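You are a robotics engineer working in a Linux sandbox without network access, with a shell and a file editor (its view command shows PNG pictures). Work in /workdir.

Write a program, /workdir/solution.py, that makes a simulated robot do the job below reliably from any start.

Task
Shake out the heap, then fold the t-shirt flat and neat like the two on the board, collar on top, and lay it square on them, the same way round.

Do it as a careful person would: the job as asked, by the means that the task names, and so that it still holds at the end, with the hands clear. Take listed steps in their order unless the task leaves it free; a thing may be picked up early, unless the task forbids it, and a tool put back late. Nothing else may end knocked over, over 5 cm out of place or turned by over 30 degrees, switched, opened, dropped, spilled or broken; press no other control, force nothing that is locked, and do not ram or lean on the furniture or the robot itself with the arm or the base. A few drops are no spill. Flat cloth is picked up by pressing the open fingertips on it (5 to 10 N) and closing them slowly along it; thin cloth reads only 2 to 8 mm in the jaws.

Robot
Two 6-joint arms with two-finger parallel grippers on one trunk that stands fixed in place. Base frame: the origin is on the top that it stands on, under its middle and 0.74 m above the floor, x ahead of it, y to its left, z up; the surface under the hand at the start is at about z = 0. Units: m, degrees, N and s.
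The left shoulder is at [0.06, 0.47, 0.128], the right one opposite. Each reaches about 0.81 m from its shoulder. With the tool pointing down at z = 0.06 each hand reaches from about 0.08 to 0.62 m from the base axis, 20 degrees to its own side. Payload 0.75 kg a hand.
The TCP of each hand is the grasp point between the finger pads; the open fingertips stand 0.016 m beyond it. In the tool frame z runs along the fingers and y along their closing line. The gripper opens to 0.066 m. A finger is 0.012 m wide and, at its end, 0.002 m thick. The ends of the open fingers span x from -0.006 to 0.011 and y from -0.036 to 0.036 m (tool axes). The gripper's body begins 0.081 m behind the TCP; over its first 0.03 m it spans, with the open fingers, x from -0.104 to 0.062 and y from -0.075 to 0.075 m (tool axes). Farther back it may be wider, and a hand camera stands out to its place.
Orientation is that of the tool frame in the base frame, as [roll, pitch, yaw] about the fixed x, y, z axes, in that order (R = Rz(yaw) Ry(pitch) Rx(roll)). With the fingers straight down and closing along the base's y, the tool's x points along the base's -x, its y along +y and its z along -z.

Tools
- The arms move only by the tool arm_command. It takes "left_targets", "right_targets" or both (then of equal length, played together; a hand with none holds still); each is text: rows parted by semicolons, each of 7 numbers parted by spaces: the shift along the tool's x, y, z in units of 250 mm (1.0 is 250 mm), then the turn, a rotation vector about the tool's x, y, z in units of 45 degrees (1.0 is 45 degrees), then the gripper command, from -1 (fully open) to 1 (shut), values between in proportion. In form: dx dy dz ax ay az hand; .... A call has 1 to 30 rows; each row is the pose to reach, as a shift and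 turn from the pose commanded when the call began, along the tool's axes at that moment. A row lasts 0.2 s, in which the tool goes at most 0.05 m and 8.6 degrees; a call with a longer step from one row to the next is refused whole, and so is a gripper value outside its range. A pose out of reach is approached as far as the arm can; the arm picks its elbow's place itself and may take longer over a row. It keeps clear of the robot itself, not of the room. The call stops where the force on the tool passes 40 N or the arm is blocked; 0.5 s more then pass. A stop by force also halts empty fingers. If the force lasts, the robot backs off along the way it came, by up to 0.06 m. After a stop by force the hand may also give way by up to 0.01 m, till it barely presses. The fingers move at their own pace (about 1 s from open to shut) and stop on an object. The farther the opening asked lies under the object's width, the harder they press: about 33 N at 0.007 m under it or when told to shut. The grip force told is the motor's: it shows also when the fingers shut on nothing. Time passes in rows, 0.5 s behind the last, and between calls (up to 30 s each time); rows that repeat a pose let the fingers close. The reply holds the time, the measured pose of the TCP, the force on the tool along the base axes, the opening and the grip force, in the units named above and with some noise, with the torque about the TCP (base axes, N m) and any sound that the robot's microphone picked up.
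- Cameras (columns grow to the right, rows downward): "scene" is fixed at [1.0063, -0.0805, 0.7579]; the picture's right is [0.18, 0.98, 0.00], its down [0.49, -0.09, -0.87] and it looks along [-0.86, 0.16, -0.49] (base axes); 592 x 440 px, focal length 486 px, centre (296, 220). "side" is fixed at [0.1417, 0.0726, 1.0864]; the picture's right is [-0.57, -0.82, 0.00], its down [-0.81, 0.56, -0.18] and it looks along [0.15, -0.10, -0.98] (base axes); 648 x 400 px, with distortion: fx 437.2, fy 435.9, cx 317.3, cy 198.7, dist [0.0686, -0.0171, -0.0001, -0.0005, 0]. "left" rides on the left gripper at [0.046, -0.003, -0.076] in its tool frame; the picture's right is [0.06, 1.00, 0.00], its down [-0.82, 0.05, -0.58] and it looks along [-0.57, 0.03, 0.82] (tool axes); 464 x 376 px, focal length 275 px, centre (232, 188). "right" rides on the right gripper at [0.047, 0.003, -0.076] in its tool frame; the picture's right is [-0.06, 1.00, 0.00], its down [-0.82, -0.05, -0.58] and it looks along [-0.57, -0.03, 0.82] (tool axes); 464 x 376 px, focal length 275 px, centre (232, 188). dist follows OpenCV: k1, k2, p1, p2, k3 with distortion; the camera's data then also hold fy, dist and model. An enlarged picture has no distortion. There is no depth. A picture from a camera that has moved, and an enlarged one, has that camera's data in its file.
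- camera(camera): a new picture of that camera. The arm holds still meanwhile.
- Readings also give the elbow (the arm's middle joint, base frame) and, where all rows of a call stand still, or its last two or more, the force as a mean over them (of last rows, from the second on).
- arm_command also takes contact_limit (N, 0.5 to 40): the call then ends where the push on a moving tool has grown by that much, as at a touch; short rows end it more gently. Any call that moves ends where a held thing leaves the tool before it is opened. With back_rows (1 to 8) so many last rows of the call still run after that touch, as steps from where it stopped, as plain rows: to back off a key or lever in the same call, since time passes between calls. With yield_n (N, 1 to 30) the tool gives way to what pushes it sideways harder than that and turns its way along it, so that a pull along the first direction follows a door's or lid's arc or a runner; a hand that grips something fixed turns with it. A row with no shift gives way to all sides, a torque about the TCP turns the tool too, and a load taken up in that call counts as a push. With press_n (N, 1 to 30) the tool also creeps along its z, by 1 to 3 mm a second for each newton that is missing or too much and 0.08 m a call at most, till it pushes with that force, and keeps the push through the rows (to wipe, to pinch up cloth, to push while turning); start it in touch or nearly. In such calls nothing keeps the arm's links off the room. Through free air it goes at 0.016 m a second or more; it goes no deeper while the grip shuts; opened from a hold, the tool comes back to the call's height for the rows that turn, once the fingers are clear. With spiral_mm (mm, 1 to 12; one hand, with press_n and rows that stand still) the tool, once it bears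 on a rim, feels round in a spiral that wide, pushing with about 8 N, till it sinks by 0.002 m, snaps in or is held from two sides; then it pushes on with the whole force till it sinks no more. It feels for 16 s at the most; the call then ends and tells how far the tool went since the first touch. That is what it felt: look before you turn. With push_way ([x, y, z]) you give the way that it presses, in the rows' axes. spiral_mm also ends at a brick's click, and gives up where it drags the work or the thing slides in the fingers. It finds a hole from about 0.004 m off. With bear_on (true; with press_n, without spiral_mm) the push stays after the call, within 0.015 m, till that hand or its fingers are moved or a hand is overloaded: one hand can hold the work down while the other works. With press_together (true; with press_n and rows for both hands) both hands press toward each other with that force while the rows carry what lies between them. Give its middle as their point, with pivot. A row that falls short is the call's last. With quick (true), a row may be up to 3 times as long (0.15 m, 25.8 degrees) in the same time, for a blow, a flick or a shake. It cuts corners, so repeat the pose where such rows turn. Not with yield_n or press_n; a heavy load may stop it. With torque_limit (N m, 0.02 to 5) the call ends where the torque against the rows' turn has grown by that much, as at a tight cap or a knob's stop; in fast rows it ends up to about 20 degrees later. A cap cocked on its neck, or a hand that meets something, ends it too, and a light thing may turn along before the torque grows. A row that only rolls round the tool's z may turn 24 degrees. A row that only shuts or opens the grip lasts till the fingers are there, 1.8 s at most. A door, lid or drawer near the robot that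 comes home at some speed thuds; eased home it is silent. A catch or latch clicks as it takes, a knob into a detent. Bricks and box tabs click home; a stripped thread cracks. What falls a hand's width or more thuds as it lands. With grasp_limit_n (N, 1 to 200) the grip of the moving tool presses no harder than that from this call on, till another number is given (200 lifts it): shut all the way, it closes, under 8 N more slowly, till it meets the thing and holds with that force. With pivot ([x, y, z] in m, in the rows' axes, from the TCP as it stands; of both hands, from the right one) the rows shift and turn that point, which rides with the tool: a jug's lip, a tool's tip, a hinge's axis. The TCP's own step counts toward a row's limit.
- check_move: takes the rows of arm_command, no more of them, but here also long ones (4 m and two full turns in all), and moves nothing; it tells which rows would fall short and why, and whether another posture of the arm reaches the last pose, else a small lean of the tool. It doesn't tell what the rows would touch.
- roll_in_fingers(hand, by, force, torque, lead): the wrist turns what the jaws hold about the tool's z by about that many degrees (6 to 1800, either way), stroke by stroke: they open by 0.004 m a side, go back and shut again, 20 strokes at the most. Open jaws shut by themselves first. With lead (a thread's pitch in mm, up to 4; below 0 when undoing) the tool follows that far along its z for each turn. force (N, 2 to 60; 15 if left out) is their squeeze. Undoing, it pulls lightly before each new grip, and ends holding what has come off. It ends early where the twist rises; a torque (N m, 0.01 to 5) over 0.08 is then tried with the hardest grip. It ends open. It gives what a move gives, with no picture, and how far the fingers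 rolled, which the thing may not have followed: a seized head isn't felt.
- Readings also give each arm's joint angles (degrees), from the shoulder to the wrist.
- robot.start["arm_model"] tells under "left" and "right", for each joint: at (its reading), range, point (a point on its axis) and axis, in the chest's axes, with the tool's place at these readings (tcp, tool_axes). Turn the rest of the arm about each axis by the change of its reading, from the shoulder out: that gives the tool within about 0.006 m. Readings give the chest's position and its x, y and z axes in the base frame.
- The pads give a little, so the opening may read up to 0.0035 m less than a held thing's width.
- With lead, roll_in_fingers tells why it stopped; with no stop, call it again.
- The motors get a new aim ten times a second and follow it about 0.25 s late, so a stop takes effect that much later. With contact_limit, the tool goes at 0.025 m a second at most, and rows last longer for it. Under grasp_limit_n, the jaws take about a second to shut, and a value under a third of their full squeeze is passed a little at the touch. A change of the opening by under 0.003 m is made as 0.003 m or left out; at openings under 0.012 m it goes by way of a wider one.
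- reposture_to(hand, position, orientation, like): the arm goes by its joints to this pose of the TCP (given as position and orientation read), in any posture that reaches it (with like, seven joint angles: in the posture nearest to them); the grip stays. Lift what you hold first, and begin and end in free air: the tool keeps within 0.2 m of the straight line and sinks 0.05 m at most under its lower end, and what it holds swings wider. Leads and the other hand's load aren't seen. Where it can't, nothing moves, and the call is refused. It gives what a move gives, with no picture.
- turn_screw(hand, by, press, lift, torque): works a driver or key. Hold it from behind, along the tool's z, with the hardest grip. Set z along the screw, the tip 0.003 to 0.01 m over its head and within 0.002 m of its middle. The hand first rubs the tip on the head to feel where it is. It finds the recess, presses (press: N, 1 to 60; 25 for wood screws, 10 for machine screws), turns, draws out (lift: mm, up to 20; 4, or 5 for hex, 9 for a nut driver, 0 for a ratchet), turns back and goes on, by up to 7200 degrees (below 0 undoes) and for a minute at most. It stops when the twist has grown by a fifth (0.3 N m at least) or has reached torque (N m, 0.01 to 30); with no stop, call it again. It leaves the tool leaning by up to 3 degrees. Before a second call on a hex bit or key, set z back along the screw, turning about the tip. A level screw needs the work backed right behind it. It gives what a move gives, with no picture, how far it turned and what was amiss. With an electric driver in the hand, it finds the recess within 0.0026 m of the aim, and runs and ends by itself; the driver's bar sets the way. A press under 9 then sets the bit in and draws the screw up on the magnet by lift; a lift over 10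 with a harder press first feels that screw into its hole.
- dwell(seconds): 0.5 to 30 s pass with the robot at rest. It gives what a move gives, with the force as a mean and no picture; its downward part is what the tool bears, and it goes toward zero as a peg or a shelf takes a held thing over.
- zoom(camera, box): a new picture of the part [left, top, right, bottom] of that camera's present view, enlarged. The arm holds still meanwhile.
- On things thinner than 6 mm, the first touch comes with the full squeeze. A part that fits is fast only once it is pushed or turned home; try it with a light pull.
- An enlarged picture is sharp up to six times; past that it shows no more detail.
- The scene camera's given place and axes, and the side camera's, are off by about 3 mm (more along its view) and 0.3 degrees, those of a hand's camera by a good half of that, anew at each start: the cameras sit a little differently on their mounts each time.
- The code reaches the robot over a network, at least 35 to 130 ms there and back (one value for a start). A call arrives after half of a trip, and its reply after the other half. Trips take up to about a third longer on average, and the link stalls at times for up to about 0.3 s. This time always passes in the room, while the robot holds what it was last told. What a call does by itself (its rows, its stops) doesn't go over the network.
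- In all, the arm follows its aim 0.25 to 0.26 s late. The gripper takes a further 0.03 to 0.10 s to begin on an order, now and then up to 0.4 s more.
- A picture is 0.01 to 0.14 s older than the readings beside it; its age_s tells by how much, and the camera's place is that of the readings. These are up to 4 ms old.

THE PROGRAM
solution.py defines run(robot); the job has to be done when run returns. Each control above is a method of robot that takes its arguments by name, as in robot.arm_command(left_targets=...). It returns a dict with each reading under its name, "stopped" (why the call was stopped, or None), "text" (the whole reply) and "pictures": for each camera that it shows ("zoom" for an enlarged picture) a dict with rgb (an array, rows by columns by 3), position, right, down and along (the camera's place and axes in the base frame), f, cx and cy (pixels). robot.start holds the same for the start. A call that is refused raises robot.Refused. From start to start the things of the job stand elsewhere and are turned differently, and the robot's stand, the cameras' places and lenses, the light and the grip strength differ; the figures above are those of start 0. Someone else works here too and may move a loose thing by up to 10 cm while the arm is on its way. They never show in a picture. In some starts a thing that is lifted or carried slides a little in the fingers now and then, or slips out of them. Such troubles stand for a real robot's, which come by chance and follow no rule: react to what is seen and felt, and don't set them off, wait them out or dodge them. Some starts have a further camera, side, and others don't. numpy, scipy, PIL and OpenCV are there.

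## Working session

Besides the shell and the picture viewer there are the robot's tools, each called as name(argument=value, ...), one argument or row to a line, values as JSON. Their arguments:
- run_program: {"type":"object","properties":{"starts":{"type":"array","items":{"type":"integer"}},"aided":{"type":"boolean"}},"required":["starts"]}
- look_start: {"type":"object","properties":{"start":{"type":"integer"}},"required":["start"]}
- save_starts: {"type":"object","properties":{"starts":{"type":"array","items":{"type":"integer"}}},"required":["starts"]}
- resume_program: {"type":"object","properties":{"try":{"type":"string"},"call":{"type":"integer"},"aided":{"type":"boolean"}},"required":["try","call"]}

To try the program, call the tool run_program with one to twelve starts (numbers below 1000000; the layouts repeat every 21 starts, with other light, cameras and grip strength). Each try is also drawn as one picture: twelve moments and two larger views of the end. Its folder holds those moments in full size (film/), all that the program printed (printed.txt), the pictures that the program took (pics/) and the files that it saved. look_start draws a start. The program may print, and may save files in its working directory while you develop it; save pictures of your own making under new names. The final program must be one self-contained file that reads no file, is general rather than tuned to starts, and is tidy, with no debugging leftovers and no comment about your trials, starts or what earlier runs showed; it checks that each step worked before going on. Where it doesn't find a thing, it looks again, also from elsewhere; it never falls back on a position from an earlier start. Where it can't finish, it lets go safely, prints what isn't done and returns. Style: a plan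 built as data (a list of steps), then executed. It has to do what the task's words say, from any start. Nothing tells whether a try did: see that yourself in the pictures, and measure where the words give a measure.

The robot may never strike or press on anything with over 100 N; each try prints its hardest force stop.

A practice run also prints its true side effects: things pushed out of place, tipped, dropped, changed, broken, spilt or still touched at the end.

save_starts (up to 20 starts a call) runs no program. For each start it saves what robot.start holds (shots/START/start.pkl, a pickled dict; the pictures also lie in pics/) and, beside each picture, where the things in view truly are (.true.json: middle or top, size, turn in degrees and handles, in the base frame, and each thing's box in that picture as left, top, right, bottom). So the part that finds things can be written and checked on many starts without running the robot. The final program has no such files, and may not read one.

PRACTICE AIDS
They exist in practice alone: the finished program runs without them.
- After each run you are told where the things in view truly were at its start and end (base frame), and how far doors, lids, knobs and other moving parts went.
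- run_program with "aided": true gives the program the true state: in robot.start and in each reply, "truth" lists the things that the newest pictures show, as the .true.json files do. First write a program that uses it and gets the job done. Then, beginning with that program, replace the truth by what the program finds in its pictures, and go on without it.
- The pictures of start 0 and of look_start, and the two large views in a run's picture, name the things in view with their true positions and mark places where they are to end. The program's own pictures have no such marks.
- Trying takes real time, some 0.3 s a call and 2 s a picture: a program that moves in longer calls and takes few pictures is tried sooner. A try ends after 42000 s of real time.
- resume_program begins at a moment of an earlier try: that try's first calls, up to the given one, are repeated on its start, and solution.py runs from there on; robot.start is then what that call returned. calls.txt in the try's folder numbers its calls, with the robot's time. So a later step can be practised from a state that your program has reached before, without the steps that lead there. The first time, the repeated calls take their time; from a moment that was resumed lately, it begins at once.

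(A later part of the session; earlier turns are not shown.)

```bash
cd /workdir; ls; wc -l src/* dev/* tmp/reh.py sim/*.py
```

```text
dev
hist
pics
runs
shots
sim
solution.py
src
src_v1
start0
tmp
   150 src/a_base.py
   211 src/b_arms.py
   137 src/c_eyes.py
   174 src/d_shape.py
   213 src/e_hands.py
   285 src/f_job.py
    12 dev/build.py
    28 dev/dry.py
    18 dev/e1.py
    27 dev/e2.py
    82 dev/e3.py
    50 dev/e4.py
   157 dev/lib0.py
    82 dev/shim.py
    42 tmp/reh.py
   353 sim/cloth.py
   269 sim/fake.py
    85 sim/h.py
   174 sim/jit.py
    21 sim/l1.py
    32 sim/l2.py
    13 sim/l3.py
    12 sim/l4.py
    71 sim/lab.py
    18 sim/mkheap.py
    18 sim/mkheap1.py
    26 sim/t1.py
     7 sim/t2.py
    30 sim/t3.py
     8 sim/whole.py
  2805 total
```

```bash
cd /workdir; cat src/a_base.py src/b_arms.py
```

```text
"""Shake out a heaped T-shirt, fold it and lay it on the pile of folded ones.

Lengths are in metres and angles in degrees, in the robot's base frame. A place on the shirt
is given as (s, t) from its middle: t runs toward the collar, s to the right of that, seen from above.
"""
import contextlib
import functools
import itertools

import cv2
import numpy as np
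from scipy import ndimage, optimize
from scipy.spatial.transform import Rotation

# The robot.
HANDS = ('left', 'right')
SHOULDER = {'left': np.array([0.06, 0.47, 0.128]), 'right': np.array([0.06, -0.47, 0.128])}
UPPER_ARM, FOREARM, HAND, FINGERTIP = 0.3058, 0.3, 0.2, 0.016
JAWS, EMPTY_JAWS, ROW_TIME = 0.066, 0.0004, 0.2
CLUTTER = 0.095  # nothing on the table stands higher
MAST = [((0, 0, 0), (0, 0, 0.05), 0.05), ((0, 0, 0.08), (-0.16, 0, 0.58), 0.032), ((-0.135, -0.04, 0.67), (-0.135, 0, 0.67), 0.075)]
HAND_BALLS = np.array([(0, -0.018, -0.01, 0.012), (0, 0.018, -0.01, 0.012), (0, -0.035, -0.056, 0.02), (0, 0.035, -0.056, 0.02),
                       (0, -0.05, -0.115, 0.028), (0, 0.05, -0.115, 0.028), (-0.077, 0, -0.115, 0.03), (0.04, 0, -0.11, 0.024),
                       (0, 0, -0.165, 0.04), (0, 0, -0.216, 0.035)])

# The shirt: half of its body, one sleeve, and the folded ones on the pile.
SIDE, HEM, COLLAR = 0.168, -0.22, 0.22
BODY = np.array([(0, HEM), (SIDE, HEM), (SIDE, 0.185), (0.054, COLLAR), (0, 0.2)])
SLEEVE = np.array([(SIDE, 0.06), (0.212, 0.035), (0.265, 0.135), (SIDE, 0.185)])
ARMHOLE = np.array([0.15, 0.125])
FOLDED, PILE_TOP = np.array([0.215, 0.244]), 0.05
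INSET, PINCH = 0.02, 0.036  # an edge is pinched this far inside, from this opening
SIDE_FOLD, CREST = FOLDED[0] / 2, PINCH / 2  # a pinch takes that much cloth up between the fingers
FOLD_GRIPS = np.array([-0.2, 0.184])  # how far along a side fold it is held, at the hem and at the shoulder
SLEEVE_GRIPS = np.array([(0.245, 0.12), (0.2, 0.145), (0.15, 0.168)])  # where a side can be held, the best place first
HEM_GRIPS = np.array([(0.154, -0.206), (0.148, -0.15)])

# The map of the table: rows run along x, columns along y.
CELL, ORIGIN, CELLS = 0.0025, np.array([-0.58, -0.52]), 480
GRID = ORIGIN + CELL * np.stack(np.mgrid[:CELLS, :CELLS], -1)


class Trouble(Exception):
    """A step did not work as planned."""


class Miss(Trouble):
    """A step did not get hold of the shirt, and can simply be begun again."""


def unit(v):
    return np.asarray(v, float) / (np.linalg.norm(v, axis=-1, keepdims=True) + 1e-12)


def heading(angle):
    return np.stack([np.cos(np.radians(angle)), np.sin(np.radians(angle))], -1)


def bearing(v):
    v = np.asarray(v)
    return np.degrees(np.arctan2(v[..., 1], v[..., 0]))


def wrap(angle, period=360):
    return (angle + period / 2) % period - period / 2


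def distance(a, b):
    return np.linalg.norm(np.asarray(a) - b, axis=-1)


def raised(xy, z):
    xy = np.asarray(xy, float)
    return np.concatenate([xy, np.zeros_like(xy[..., :1]) + np.asarray(z)[..., None]], -1)


def from_segment(points, a, b):
    a, along = np.asarray(a, float), np.subtract(b, a)
    share = np.clip((points - a) @ along / (along @ along + 1e-12), 0, 1)
    return distance(points, a + share[..., None] * along)


def lookup(field, xy):
    cell = np.clip(np.rint((np.asarray(xy)[..., :2] - ORIGIN) / CELL).astype(int), 0, CELLS - 1)
    return field[cell[..., 0], cell[..., 1]]


def painted(polygon):
    cells = np.rint((np.asarray(polygon)[:, ::-1] - ORIGIN[::-1]) / CELL * 16).astype(np.int32)
    return cv2.fillPoly(np.zeros((CELLS, CELLS), np.uint8), [cells], 1, shift=4) > 0


def depth_in(mask):
    """Distance from the mask's border: positive inside, negative outside."""
    inside, outside = (cv2.distanceTransform(m.astype(np.uint8), cv2.DIST_L2, 5) for m in (mask, ~mask))
    return np.clip(np.where(mask, inside - 0.5, 0.5 - outside) * CELL, -9, 9)


def grown(mask, by):
    return depth_in(mask) > -by


def largest(mask, weight=None):
    labels, count = ndimage.label(mask)
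    if not count:
        return mask
    return labels == 1 + np.argmax(ndimage.sum(mask if weight is None else weight, labels, range(1, count + 1)))


def hull(mask):
    return painted(cv2.convexHull(GRID[mask].astype(np.float32))[:, 0]) if mask.any() else mask


def area(mask):
    return mask.sum() * CELL ** 2


class Frame:
    """Places (s, t) on the table: t runs from the origin in the direction of the angle, s to the right of it."""

    def __init__(self, origin, angle):
        self.origin, self.angle = np.array(origin, float), angle
        self.axes = heading(np.array([angle - 90, angle]))

    def place(self, local):
        return self.origin + np.asarray(local) @ self.axes

    def local(self, place):
        return (np.asarray(place) - self.origin) @ self.axes.T


def lattice(half_s, half_t, step):
    s, t = (np.linspace(-half, half, 2 * int(round(half / step)) + 1) for half in (half_s, half_t))
    return np.stack(np.meshgrid(s, t), -1).reshape(-1, 2)


def trace(corners, step=0.01):
    return np.vstack([np.linspace(a, b, int(distance(a, b) / step), endpoint=False) for a, b in itertools.pairwise(corners)])


def best_frame(rate, middle, angles, reach, step):
    """The best of the frames near a place, and its rating. rate is given a map from local places to rows of places."""
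    origins, best = middle + lattice(reach, reach, step), (-np.inf, None)
    for angle in angles:
        ratings = rate(lambda local: origins[:, None] + Frame((0, 0), angle).place(np.reshape(local, (-1, 2))))
        if ratings.max() > best[0]:
            best = ratings.max(), Frame(origins[ratings.argmax()], angle)
    return best[1], best[0]


# Poses. A pose is the place of the fingertips, three angles and the opening of the jaws. The tilt leans
# the fingers away from their shoulder, the lean sideways, and the roll turns the hand about them.
X, Y, Z, TILT, LEAN, ROLL, OPENING = range(7)


def pose(place, tilt=0, lean=0, roll=0, opening=0):
    return np.array([*place, tilt, lean, roll, opening], float)


def changed(old, xy=None, z=None, tilt=None, lean=None, roll=None, opening=None):
    new = old.copy()
    for part, value in zip((np.s_[:2], Z, TILT, LEAN, ROLL, OPENING), (xy, z, tilt, lean, roll, opening)):
        if value is not None:
            new[..., part] = value
    return new


def other(hand):
    return HANDS[hand == 'left']


def azimuth(hand, place):
    return bearing(np.asarray(place)[..., :2] - SHOULDER[hand][:2])


def tool_axes(hand, poses):
    angles = np.column_stack([azimuth(hand, poses), 180 - poses[:, TILT], poses[:, LEAN]])
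    roll = Rotation.from_euler('z', poses[:, ROLL, None], degrees=True)
    return (Rotation.from_euler('ZYX', angles, degrees=True) * roll).as_matrix()


def poses_from(hand, tip, axes, opening):
    """The poses with the fingertips at one place and the given stack of tool axes."""
    own = Rotation.from_euler('z', -azimuth(hand, tip), degrees=True) * Rotation.from_matrix(axes)
    return np.array([pose(tip, wrap(180 - a), b, c, opening) for a, b, c in own.as_euler('YXZ', degrees=True)])


def skeleton(hand, poses):
    """Tool axes, wrist and elbow for each pose, and whether the joints allow it."""
    axes = tool_axes(hand, poses)
    wrist = poses[:, :3] - (HAND + FINGERTIP) * axes[:, :, 2]
    arm = wrist - SHOULDER[hand]
    span = np.linalg.norm(arm, axis=1)
    out = np.linalg.norm(arm[:, :2], axis=1)
    upper = np.arctan2(out, arm[:, 2]) - np.arccos(np.clip((UPPER_ARM ** 2 + span ** 2 - FOREARM ** 2) / (2 * UPPER_ARM * span), -1, 1))
    elbow = SHOULDER[hand] + UPPER_ARM * raised(unit(arm[:, :2]) * np.sin(upper)[:, None], np.cos(upper))
    forearm, hinge = unit(wrist - elbow), unit(np.cross((0, 0, 1), arm))
    along, under, aside = ((way * axes[:, :, 2]).sum(1) for way in (forearm, np.cross(hinge, forearm), hinge))
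    bend, twist = np.degrees([np.arccos(along.clip(-1, 1)), abs(np.arctan2(aside, under))])
    ahead = (arm[:, :2] * heading(azimuth(hand, poses))).sum(1)
    allowed = (span < 0.604) & (span > 0.13) & (ahead > 0.08) & (abs(np.degrees(upper) + 5) < 82) & (bend > 12) & (bend < 121)
    return axes, wrist, elbow, allowed & (twist < 70) & (abs(poses[:, ROLL]) + twist < 165)


def balls(hand, poses):
    """The hand and its arm as balls: their centres for each pose, and their radii."""
    axes, wrist, elbow, _ = skeleton(hand, poses)
    centres = poses[:, None, :3] + np.einsum('nij,kj->nki', axes, HAND_BALLS[:, :3])
    links = [a + (b - a) * share for a, b in ((wrist, elbow), (elbow, SHOULDER[hand])) for share in np.arange(1, 7) / 6]
    return np.concatenate([centres, np.stack(links, 1)], 1), np.r_[HAND_BALLS[:, 3], [0.033] * len(links)]


def clearance(hand, poses, room):
    """The gap that each pose leaves to the robot and to the room: maps of the distance from things, with their heights."""
    centres, radii = balls(hand, poses)
    gaps = [from_segment(centres, a, b) - radii - radius for a, b, radius in MAST]
    centres, radii = centres[:, :len(HAND_BALLS)], HAND_BALLS[:, 3]
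    for shoulder in SHOULDER.values():
        gaps.append(from_segment(centres, shoulder * [1, 1, -1], shoulder) - radii - 0.075)
        gaps.append(np.maximum(distance(centres[..., :2], shoulder[:2]) - 0.115, centres[..., 2] - 0.035) - radii)
    gaps += [np.maximum(lookup(field, centres), centres[..., 2] - height) - radii for field, height in room]
    gaps.append((centres[..., 2] - radii)[:, 2:])
    _, wrist, _, allowed = skeleton(hand, poses)
    return np.where(allowed, np.minimum(np.concatenate(gaps, 1).min(1), 0.595 - distance(wrist, SHOULDER[hand])), -1)


def gap_between(poses):
    """The gap between the two arms, for each pair of their poses."""
    (a, radii), (b, _) = (balls(hand, poses[hand]) for hand in HANDS)
    squares = (a * a).sum(2)[:, :, None] + (b * b).sum(2)[:, None] - 2 * a @ b.transpose(0, 2, 1)
    return (np.sqrt(abs(squares)) - radii[:, None] - radii).min((1, 2))


def leg(poses, speed=0.25, swing=False, rows=1):
    """A stretch of a move: a pose for each moving hand, reached on a line or by a swing round its shoulder."""
    return dict(poses=poses, speed=speed, swing=swing, rows=rows)


SHARES = np.linspace(0, 1, 21)
SHIFTS = np.array([pose((0, 0, 0), tilt, lean) for tilt in range(-56, 81, 8) for lean in range(-36, 37, 12)])


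def between(hand, start, end, swing):
    """Poses from start to end that bend round the mast. In a wide swing the arm draws in first, to pass the other arm."""
    poses = changed(start + (end - start) * SHARES[:, None], opening=end[OPENING])
    centre, angles = SHOULDER[hand][:2], azimuth(hand, [start, end])
    if swing and np.ptp(angles) > 15:
        first, last = distance([start[:2], end[:2]], centre)
        radii = np.interp(SHARES, (0, 0.35, 0.65, 1), (first, min(first, 0.32), min(last, 0.32), last))
        poses[:, :2] = centre + heading(np.interp(SHARES, (0.2, 0.8), angles)) * radii[:, None]
    aside = poses[:, :2] - np.column_stack([np.interp(poses[:, Z], (0.08, 0.58), (0, MAST[1][1][0])), 0 * SHARES])
    gaps = distance(aside, 0)
    poses[:, :2] += unit(aside) * np.maximum(min(gaps[0], gaps[-1], 0.14) - gaps, 0)[:, None]
    return poses


def eased(hand, poses, rivals, room):
    """The poses, tilted and leant as little and as smoothly as it takes to keep in reach and clear of the other arm's."""
    def gaps(own, others):
        return np.minimum(clearance(hand, own, room), gap_between({hand: own, other(hand): others}) - 0.008)

    if distance(poses[0, :3], poses[-1, :3]) < 0.05:
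        return poses
    plain = gaps(poses, rivals)
    if plain.min() >= min(plain[0], plain[-1], 0.012) - 0.002 and plain[-1] > -0.01:
        return poses
    trials = poses[1:, None] + SHIFTS
    trials[abs(trials[..., LEAN]) < 6, LEAN] = 0
    lack = np.clip(0.015 - gaps(trials.reshape(-1, 7), np.repeat(rivals[1:], len(SHIFTS), 0)), 0, 0.06)
    costs = 2000 * lack.reshape(len(trials), -1) + distance(SHIFTS, 0) / 50
    if plain[-1] > -0.01:
        trials[-1], costs[-1] = poses[-1], 1000 * distance(SHIFTS, 0)
    changes = (distance(SHIFTS[:, None], SHIFTS) / 12) ** 2
    totals, onward = [changes[distance(SHIFTS, 0).argmin()] + costs[0]], 0
    for cost in costs[1:]:
        totals.append((totals[-1] + changes).min(1) + cost)
    for i in reversed(range(len(costs))):
        best = np.argmin(totals[i] + onward)
        poses[i + 1], onward = trials[i, best], changes[best]
    return poses


def path(start, legs, room):
    """The poses of each hand, row by row, from the start poses on."""
    rows = {hand: start[hand][None] for hand in HANDS}
    for stretch in legs:
        fine = {hand: between(hand, rows[hand][-1], stretch['poses'].get(hand, rows[hand][-1]), stretch['swing']) for hand in HANDS}
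        step, turn = min(stretch['speed'] * ROW_TIME, 0.14), np.clip(stretch['speed'] * 50, 7.5, 22)
        effort = 1e-6
        for hand in stretch['poses']:
            poses = fine[hand] = eased(hand, fine[hand], fine[other(hand)], room)
            turns = Rotation.from_matrix(tool_axes(hand, poses))
            effort = np.maximum(effort, distance(poses[1:, :3], poses[:-1, :3]) / step)
            effort = np.maximum(effort, np.degrees((turns[1:] * turns[:-1].inv()).magnitude()) / turn)
        effort = np.r_[0, effort.cumsum()]
        count = max(stretch['rows'], int(np.ceil(effort[-1] - 0.02)))
        marks = np.arange(1, count + 1) / count * effort[-1]
        for hand in HANDS:
            rows[hand] = np.vstack([rows[hand], np.column_stack([np.interp(marks, effort, part) for part in fine[hand].T])])
    return rows


class Arms:
    """Moves the hands along legs and keeps track of what they were told and where they are."""

    def __init__(self, robot):
        self.robot, self.reading, self.room = robot, robot.start, []
        self.aim = {hand: self.measured(hand) for hand in HANDS}
        for hand in HANDS:
            self.aim[hand][OPENING] = JAWS if self.aim[hand][OPENING] > 0.02 else 0

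    def measured(self, hand):
        axes = Rotation.from_euler('xyz', self.reading[hand + '_orientation'], degrees=True).as_matrix()
        tip = self.reading[hand + '_position'] + FINGERTIP * axes[:, 2]
        return poses_from(hand, tip, axes[None], self.reading[hand + '_opening'])[0]

    def holds(self, hand):
        return self.aim[hand][OPENING] == 0 and self.reading[hand + '_opening'] > EMPTY_JAWS

    def move(self, *legs, **options):
        """Play the legs. Tells whether they ended at the touch that the options ask for."""
        rows = path(self.aim, legs, self.room)
        hands = [hand for hand in HANDS if any(hand in stretch['poses'] for stretch in legs)]
        turns = {hand: Rotation.from_matrix(tool_axes(hand, rows[hand])) for hand in hands}
        first, total = 0, len(rows['left']) - 1
        while first < total:
            last = min(first + 30, total)
            while any((turns[hand][first:last + 1] * turns[hand][first].inv()).magnitude().max() > 2.9 for hand in hands):
                last -= 1
            if self.send({hand: rows[hand][first:last + 1] for hand in hands}, options):
                return True
            first = last
        return False

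    def send(self, rows, options):
        targets, quick = {}, False
        for hand, poses in rows.items():
            axes = tool_axes(hand, poses)
            shifts = (poses[:, :3] - FINGERTIP * axes[:, :, 2] - poses[0, :3] + FINGERTIP * axes[0, :, 2]) @ axes[0]
            turns = Rotation.from_matrix(axes[0].T @ axes)
            quick |= distance(shifts[1:], shifts[:-1]).max() > 0.0495 or (turns[1:] * turns[:-1].inv()).magnitude().max() > 0.148
            table = np.column_stack([shifts / 0.25, turns.as_rotvec() * 4 / np.pi, 1 - 2 * poses[:, OPENING] / JAWS])[1:]
            targets[hand + '_targets'] = '; '.join(' '.join(f'{value:.5f}' for value in row) for row in table)
        try:
            self.reading = self.robot.arm_command(**targets, **options, **({'quick': True} if quick else {}))
        except self.robot.Refused as refusal:
            raise Trouble(f'a move was refused: {refusal}')
        stopped = self.reading['stopped']
        lag = max(distance(self.measured(hand)[:3], poses[-1, :3]) for hand, poses in rows.items())
        short = lag > (0.02 if 'out of reach' in self.reading['text'] else 0.08)
        for hand, poses in rows.items():
            self.aim[hand] = poses[-1].copy()
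            if stopped or short or 'press_n' in options:
                self.aim[hand][:OPENING] = self.measured(hand)[:OPENING]
        if stopped and 'contact_limit' in options:
            return True
        if stopped or (short and 'press_n' not in options):
            raise Trouble(f'a move was stopped: {stopped}' if stopped else 'a move fell short')
        return False
```

```bash
cd /workdir; cat src/c_eyes.py src/d_shape.py
```

```text
def project(picture, points):
    offset = points - np.asarray(picture['position'])
    depth = np.maximum(offset @ picture['along'], 1e-3)
    x, y = offset @ picture['right'] / depth, offset @ picture['down'] / depth
    if picture.get('dist') is not None:
        k1, k2, p1, p2, k3 = picture['dist']
        r = np.minimum(x * x + y * y, 1.5)
        scale = 1 + k1 * r + k2 * r ** 2 + k3 * r ** 3
        x, y = x * scale + 2 * p1 * x * y + p2 * (r + 2 * x * x), y * scale + p1 * (r + 2 * y * y) + 2 * p2 * x * y
    return picture['f'] * x + picture['cx'], picture.get('fy', picture['f']) * y + picture['cy']


class Sight:
    """A picture laid out on the map at some height, with its light and tint measured against the table's."""

    def __init__(self, picture, height, robot_balls):
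        self.eye, self.height = np.asarray(picture['position']), height
        rows, columns = picture['rgb'].shape[:2]
        screen = np.zeros((rows, columns), np.uint8)
        for centre, radius in robot_balls:
            depth = (centre - self.eye) @ picture['along']
            if depth > 0.02:
                cv2.circle(screen, [int(w) for w in project(picture, centre)], int(picture['f'] * (radius + 0.03) / depth), 1, -1)
        u, v = (np.clip(w - 0.5, -1, 4000).astype(np.float32) for w in project(picture, raised(GRID, height)))
        self.seen = (u > 1) & (u < columns - 2) & (v > 1) & (v < rows - 2)
        image = cv2.remap(picture['rgb'].astype(np.float32), u, v, cv2.INTER_LINEAR, borderMode=cv2.BORDER_REPLICATE)
        image = cv2.GaussianBlur(image, (0, 0), 0.8) + 4
        near = image[self.seen & (distance(GRID, 0) < 0.4)]
        white = np.median(near[near.min(1) >= np.percentile(near.min(1), 60)], 0) if len(near) else np.full(3, 150)
        shade = np.log(image / white)
        self.light = shade.mean(2)
        self.tint = shade - self.light[..., None]
        self.strength = np.linalg.norm(self.tint, axis=2)
        dull = (self.light < -0.45) & (self.strength < 0.35)
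        self.clear = self.seen & ~grown(dull & (cv2.remap(screen, u, v, cv2.INTER_NEAREST) > 0), 0.006)

    def coloured(self, tint):
        share = self.tint @ tint / (tint @ tint)
        off = np.linalg.norm(self.tint - share[..., None] * tint, axis=2)
        return self.seen & (share > 0.38) & (off < 0.45 * share * np.linalg.norm(tint)) & (self.light > -2.2)

    def bare_table(self):
        """The smooth grey surface round the robot's foot."""
        plain = self.seen & (self.strength < 0.075) & (abs(self.light + 0.08) < 0.4)
        for field, blur, limit in ((self.light, 0.9, 0.011), (self.tint[..., 0] - self.tint[..., 2], 2.0, 0.006)):
            plain &= np.hypot(*np.gradient(cv2.GaussianBlur(field, (0, 0), blur))) < limit
        labels, _ = ndimage.label(depth_in(~grown(~grown(plain, 0.003), 0.003)) > 0.014)
        return grown(np.isin(labels, labels[distance(GRID, 0) < 0.22]) & (labels > 0), 0.021)


def closed(mask, by):
    """The mask with its narrow gaps and small holes filled."""
    labels, _ = ndimage.label(depth_in(grown(mask, by)) <= by)
    return mask | (labels == 0) | (np.bincount(labels.ravel()) * CELL ** 2 < 0.006)[labels]


def blobs(mask, least):
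    labels, count = ndimage.label(mask)
    return [labels == i for i in 1 + np.flatnonzero(np.bincount(labels.ravel())[1:] * CELL ** 2 > least)]


def outline(mask):
    contours, _ = cv2.findContours(mask.astype(np.uint8), cv2.RETR_EXTERNAL, cv2.CHAIN_APPROX_NONE)
    return ORIGIN + CELL * max(contours, key=len)[:, 0, ::-1]


class View:
    """The shirt as it lies: where there is cloth, where its print shows, and where there is surely none."""

    def __init__(self, cloth, marks, known, table, height):
        self.cloth, self.marks, self.bare, self.table, self.height = cloth, marks, known & table & ~cloth, table, height
        self.middle = GRID[cloth].mean(0)


def fused(sights, masks, gap=0):
    """The first camera has its say wherever it has a clear view; the next fills in. Hidden strips are bridged."""
    mask, known = np.zeros((2, CELLS, CELLS), bool)
    for sight, own in zip(sights, masks):
        mask |= own & ~known
        known |= sight.clear
    return closed(mask | (closed(mask, 0.06) & ~known), gap) if gap else mask


class Eyes:
    """Keeps the map of the table and finds the shirt on it."""

    def __init__(self, robot, arms):
        self.robot, self.arms = robot, arms
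        self.cameras = [name for name in ('side', 'scene') if name in robot.start['pictures']]

    def sight(self, camera, height=0.005):
        body = [(centre, radius) for a, b, radius in MAST for centre in np.linspace(a, b, 14)]
        for hand in HANDS:
            centres, radii = balls(hand, self.arms.measured(hand)[None])
            body += zip(centres[0], radii)
        return Sight(self.robot.camera(camera=camera)['pictures'][camera], height, body)

    def survey(self):
        """Learn the free table, the cloth's tint and which cloth is the heap."""
        sights = [self.sight(camera) for camera in self.cameras]
        table = largest(fused(sights, [sight.bare_table() for sight in sights], 0.012) | (distance(GRID, 0) < 0.1))
        if area(table) < 0.1:
            raise Trouble('the table is not seen')
        self.top = hull(table)
        inner = depth_in(self.top) > 0.03
        vivid = np.vstack([sight.tint[inner & sight.seen & (sight.light > -1.6) & (sight.strength > 0.4)] for sight in sights])
        if len(vivid) * CELL ** 2 < 0.003:
            raise Trouble('no cloth is seen')
        self.tint = np.median(vivid, 0)
        cloth = fused(sights, [sight.coloured(self.tint) for sight in sights])
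        things = [blob for blob in blobs(closed(cloth, 0.008), 0.004) if area(blob & inner) > 0.004]
        if not things:
            raise Trouble('no heap is seen')
        heap = min(things, key=lambda blob: distance(GRID[blob].mean(0), SHOULDER['right'][:2]))
        self.elsewhere = grown(np.any([np.zeros_like(heap), *blobs(cloth & ~heap, 0.001)], 0), 0.015)
        self.table = closed(table | (grown(heap, 0.05) & self.top), 0.012) & (distance(GRID, 0) > MAST[0][2])
        self.room = depth_in(self.table)
        self.arms.room = [(self.room, CLUTTER)]
        self.sweep = depth_in(self.table | ~inner)

    def has_moved(self, view, places):
        """Whether the cloth's outline near the places is no longer the view's."""
        now, near = self.look(view.height), np.any([distance(GRID, place[:2]) < 0.1 for place in places], 0)
        differs = (now.cloth & (depth_in(view.bare) > 0.012)) | (now.bare & (depth_in(view.cloth) > 0.012))
        return area(differs & near) > 0.0015

    def look(self, height=0.005):
        sights = [self.sight(camera, height) for camera in self.cameras]
        known = np.any([sight.clear for sight in sights], 0)
        cloth = fused(sights, [sight.coloured(self.tint) & ~self.elsewhere for sight in sights], 0.008)
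        cloth = largest(cloth, cloth & self.top)
        if area(cloth) < 0.004:
            raise Trouble('the shirt is not seen')
        white = fused(sights, [sight.clear & (sight.light > -0.45) & (sight.strength < 0.2) for sight in sights])
        return View(cloth, white & (depth_in(cloth) > 0.008), known, self.table, height)


def inside(polygon, points):
    """How deep the points lie in a polygon and its mirror image."""
    contour = polygon.astype(np.float32)
    return np.array([cv2.pointPolygonTest(contour, (abs(float(s)), float(t)), True) for s, t in points])


SAMPLES = lattice(0.31, 0.29, 0.0125)
IN_BODY = inside(np.vstack([BODY, (-0.1, 0.2), (-0.1, HEM)]), SAMPLES)
IN_SLEEVE = inside(SLEEVE, SAMPLES) > 0
SLEEVE_SWING = (distance(np.column_stack([abs(SAMPLES[:, 0]), SAMPLES[:, 1]]), ARMHOLE) < 0.135) & (abs(SAMPLES[:, 0]) > 0.135)
WEIGHTS = np.select([IN_BODY > 0, IN_SLEEVE, SLEEVE_SWING, IN_BODY > -0.06], [1, 0.6, 0, -1])
HEM_CORNER = trace([(-0.04, HEM), (SIDE, HEM), (SIDE, 0.02)]) - (SIDE, HEM)


class Tip:
    """A corner of the cloth's outline: its place, the way into the cloth, and how far it stands out."""

    def __init__(self, place, inward, boldness=1.0):
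        self.place, self.inward, self.boldness = place, unit(inward), boldness
        self.grip = place + INSET * self.inward


def tips(view):
    """The corners of the outline, the boldest first."""
    edge = outline(depth_in(depth_in(view.cloth) > 0.004) > -0.004)[::2]
    cloth = GRID[::2, ::2][view.cloth[::2, ::2]]
    apart = distance(edge[:, None], cloth)
    boldness = sum(0.5 - (apart < radius).sum(1) * (2 * CELL) ** 2 / (np.pi * radius ** 2) for radius in (0.04, 0.08))
    found = []
    for i in np.argsort(-boldness):
        if boldness[i] > 0.12 and all(distance(edge[i], tip.place) > 0.07 for tip in found):
            found.append(Tip(edge[i], cloth[apart[i] < 0.05].mean(0) - edge[i], boldness[i]))
    return found


class Shirt(Frame):
    """The shirt's pattern laid over a view, and how well it fits. It is sought near a frame, if one is given.
    The part that would lie in the unseen region is known to be gathered or folded in."""

    def __init__(self, view, near, unseen):
        evidence = cv2.GaussianBlur((view.cloth * 1.0 - view.bare) * ~unseen, (0, 0), 2)
        used = WEIGHTS != 0

        def rate(place):
            return lookup(evidence, place(SAMPLES[used])) @ WEIGHTS[used] / (WEIGHTS[used] > 0).sum()

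        def fitted(frame):
            frame, _ = best_frame(rate, frame.origin, frame.angle + np.arange(-15, 16, 3), 0.048, 0.012)
            return best_frame(rate, frame.origin, frame.angle + np.arange(-3, 3.1, 1), 0.009, 0.003)

        def merit(fit):
            frame, rating = fit
            return rating + (np.clip(2 * frame.local(self.mark)[1], -0.1, 0.1) if self.face_up else 0)

        self.face_up = area(view.marks) > 0.0005
        self.mark = GRID[view.marks].mean(0) if self.face_up else None
        first = fitted(near or best_frame(rate, view.middle, range(0, 360, 10), 0.06, 0.02)[0])
        turned = fitted(Frame(first[0].origin, first[0].angle + 180))
        frame, _ = first if merit(first) + 0.05 * (near is not None) >= merit(turned) else turned
        super().__init__(frame.origin, frame.angle)
        places = self.place(SAMPLES)
        cloth, bare = lookup(view.cloth, places), lookup(view.bare, places)
        counted = ~lookup(unseen, places)
        body = (IN_BODY > 0) & counted
        self.shown = body.sum() / (IN_BODY > 0).sum() + 0.1 * (near is not None)
        self.lacking = (bare & body).sum() / body.sum()
        self.covered = (cloth & body).sum() / body.sum()
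        self.stray = (cloth & lookup(view.table, places) & counted & (IN_BODY < -0.015) & ~SLEEVE_SWING).sum() / body.sum()
        self.edge, self.depth = self.local(outline(view.cloth)), depth_in(view.cloth)

    def is_open(self):
        return self.shown > 0.58 and self.lacking < 0.12 and self.covered > 0.72 and self.stray < 0.03

    def hem_corner(self, side):
        near = self.edge[np.argmax(self.edge @ (side, -1.0))]
        return Tip(self.place(near), unit((-side, 1.0)) @ self.axes)

    def sleeve_tip(self, side):
        """The end of the sleeve on that side, or what stands out most there."""
        armhole = ARMHOLE * (side, 1)
        apart = distance(self.edge, armhole)
        end = self.edge[np.argmax((self.edge - armhole) @ (2 * side, 0.25) + apart / 2 - (apart > 0.17))]
        return Tip(self.place(end), (armhole - (0.03 * side, 0.02) - end) @ self.axes)

    def side_grip(self, side, grips, index):
        """The place of one of the grips for holding a side. The first is the corner itself, wherever it lies."""
        if index == 0:
            return (self.sleeve_tip(side) if grips is SLEEVE_GRIPS else self.hem_corner(side)).grip
        place = self.place(grips[index] * (side, 1))
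        rim = GRID[abs(self.depth - INSET) < 0.002]
        if distance(rim, place).min() > 0.025:
            raise Trouble('the edge of the shirt is not there')
        return rim[distance(rim, place).argmin()]

    def side_fold(self):
        """Where to pinch the fold at s > 0, at the hem and at the shoulder, and how little that side looks as it should.
        The fold runs along the side seam, and the print shows where the middle of the chest is."""
        def rate(place):
            return -np.minimum(abs(lookup(self.depth, place(HEM_CORNER))), 0.012).mean(1)

        def edge(s, ts):
            return ts[np.argmax(lookup(self.depth, corner.place(np.column_stack([np.full(len(ts), s), ts]))) > 0)]

        corner, _ = best_frame(rate, self.place((SIDE, HEM)), self.angle + np.arange(-18, 19, 3), 0.048, 0.008)
        corner, rating = best_frame(rate, corner.origin, corner.angle + np.arange(-3, 3.1, 1), 0.008, 0.002)
        chest = corner.local(self.mark)[0]
        lower, upper = SIDE_FOLD - SIDE, SIDE_FOLD + chest
        bottom, top = edge(lower, np.arange(-0.03, 0.06, 0.001)) + INSET, edge(upper, np.arange(0.5, 0.3, -0.001)) - INSET
        flaws = -rating / 0.005, (chest + SIDE) / 0.035, (top - bottom - np.ptp(FOLD_GRIPS) + 0.015) / 0.04
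        return corner.place([(lower, bottom), (upper, top)]), np.array(flaws)


def box(mask, angle):
    """The frame and size of the rectangle that fits a mask, turned near the angle, and how far anything sticks out of it."""
    def sides(frame):
        local = frame.local(outline(mask))
        middle, half = (local.min(0) + local.max(0)) / 2, np.ptp(local, axis=0) / 2
        share = (local - middle) / half
        return [local[(share[:, axis] * way > 0.4) & (abs(share[:, 1 - axis]) < 0.7)] for axis in (0, 1) for way in (-1, 1)]

    frame = Frame(GRID[mask].mean(0), angle)
    for _ in range(2):
        left, right = sides(frame)[:2]
        if min(len(left), len(right)) > 8:
            frame = Frame(frame.origin, frame.angle - np.degrees(np.mean([np.polyfit(e[:, 1], e[:, 0], 1)[0] for e in (left, right)])))
    if min(map(len, sides(frame))) < 4:
        raise Trouble('the cloth is not square')
    limits = np.array([np.median(e[:, axis]) for e, axis in zip(sides(frame), (0, 0, 1, 1))]).reshape(2, 2)
    frame, size = Frame(frame.place(limits.mean(1)), frame.angle), np.ptp(limits, axis=1) + CELL
    return frame, size, (abs(frame.local(outline(mask))) - size / 2).max(0)


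class Glimpse:
    """The pile as the hand camera shows it: the rays to its outline and the places of its print."""

    def __init__(self, sight, tint, fingertips, near):
        self.eye, self.pivot = sight.eye, fingertips
        red = sight.coloured(tint) & (distance(GRID, near) < 0.3)
        self.cloth = largest(closed(red, 0.012), red)
        if area(self.cloth) < 0.008:
            raise Trouble('the pile is not seen')
        self.middle = GRID[self.cloth].mean(0)
        self.marks = GRID[(depth_in(self.cloth) > 0.008) & (sight.light > -0.45) & (sight.strength < 0.2)]
        edge = outline(self.cloth)[::2]
        edge = edge[~lookup(grown(~sight.seen | ((sight.light < -1.05) & (sight.strength < 0.25)), 0.006), edge)]
        self.rays = raised(edge, sight.height) - sight.eye

    def places(self, tilt, height):
        """Where the rays meet a level, once the hand is turned by its unknown tilt."""
        turn = Rotation.from_rotvec(tilt)
        eye, rays = self.pivot + turn.apply(self.eye - self.pivot), turn.apply(self.rays)
        return eye[:2] + rays[:, :2] * ((height - eye[2]) / rays[:, 2:])


def fit_pile(glimpses):
    """The pile's frame and size and the hand's tilt, from glimpses at different heights and places."""
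    def misses(values):
        frame = Frame(values[:2], values[2])
        levels = [np.vstack([glimpse.places(values[5:], height) for glimpse in glimpses]) for height in (0.018, PILE_TOP - 0.01)]
        off = np.min([(abs(frame.local(level)) - values[3:5] / 2).max(1) for level in levels], 0)
        return np.r_[off, (values[3:5] - FOLDED) * 0.5, values[5:] * 0.1]

    first = glimpses[0]
    middle, _, angle = cv2.minAreaRect(first.places(np.zeros(3), PILE_TOP).astype(np.float32))
    if len(first.marks) < 20:
        raise Trouble('the way round of the pile is not seen')
    away = bearing(middle - first.marks.mean(0))
    guess = [*middle, away + wrap(angle - away, 90), *FOLDED, 0, 0, 0]
    fit = optimize.least_squares(misses, guess, loss='soft_l1', f_scale=0.002, x_scale=[1, 1, 300, 1, 1, 3, 3, 3])
    if np.median(abs(fit.fun)) > 0.005 or abs(fit.x[3:5] - FOLDED).max() > 0.03:
        raise Trouble('the pile is not made out')
    return Frame(fit.x[:2], fit.x[2]), fit.x[3:5], fit.x[5:]
```

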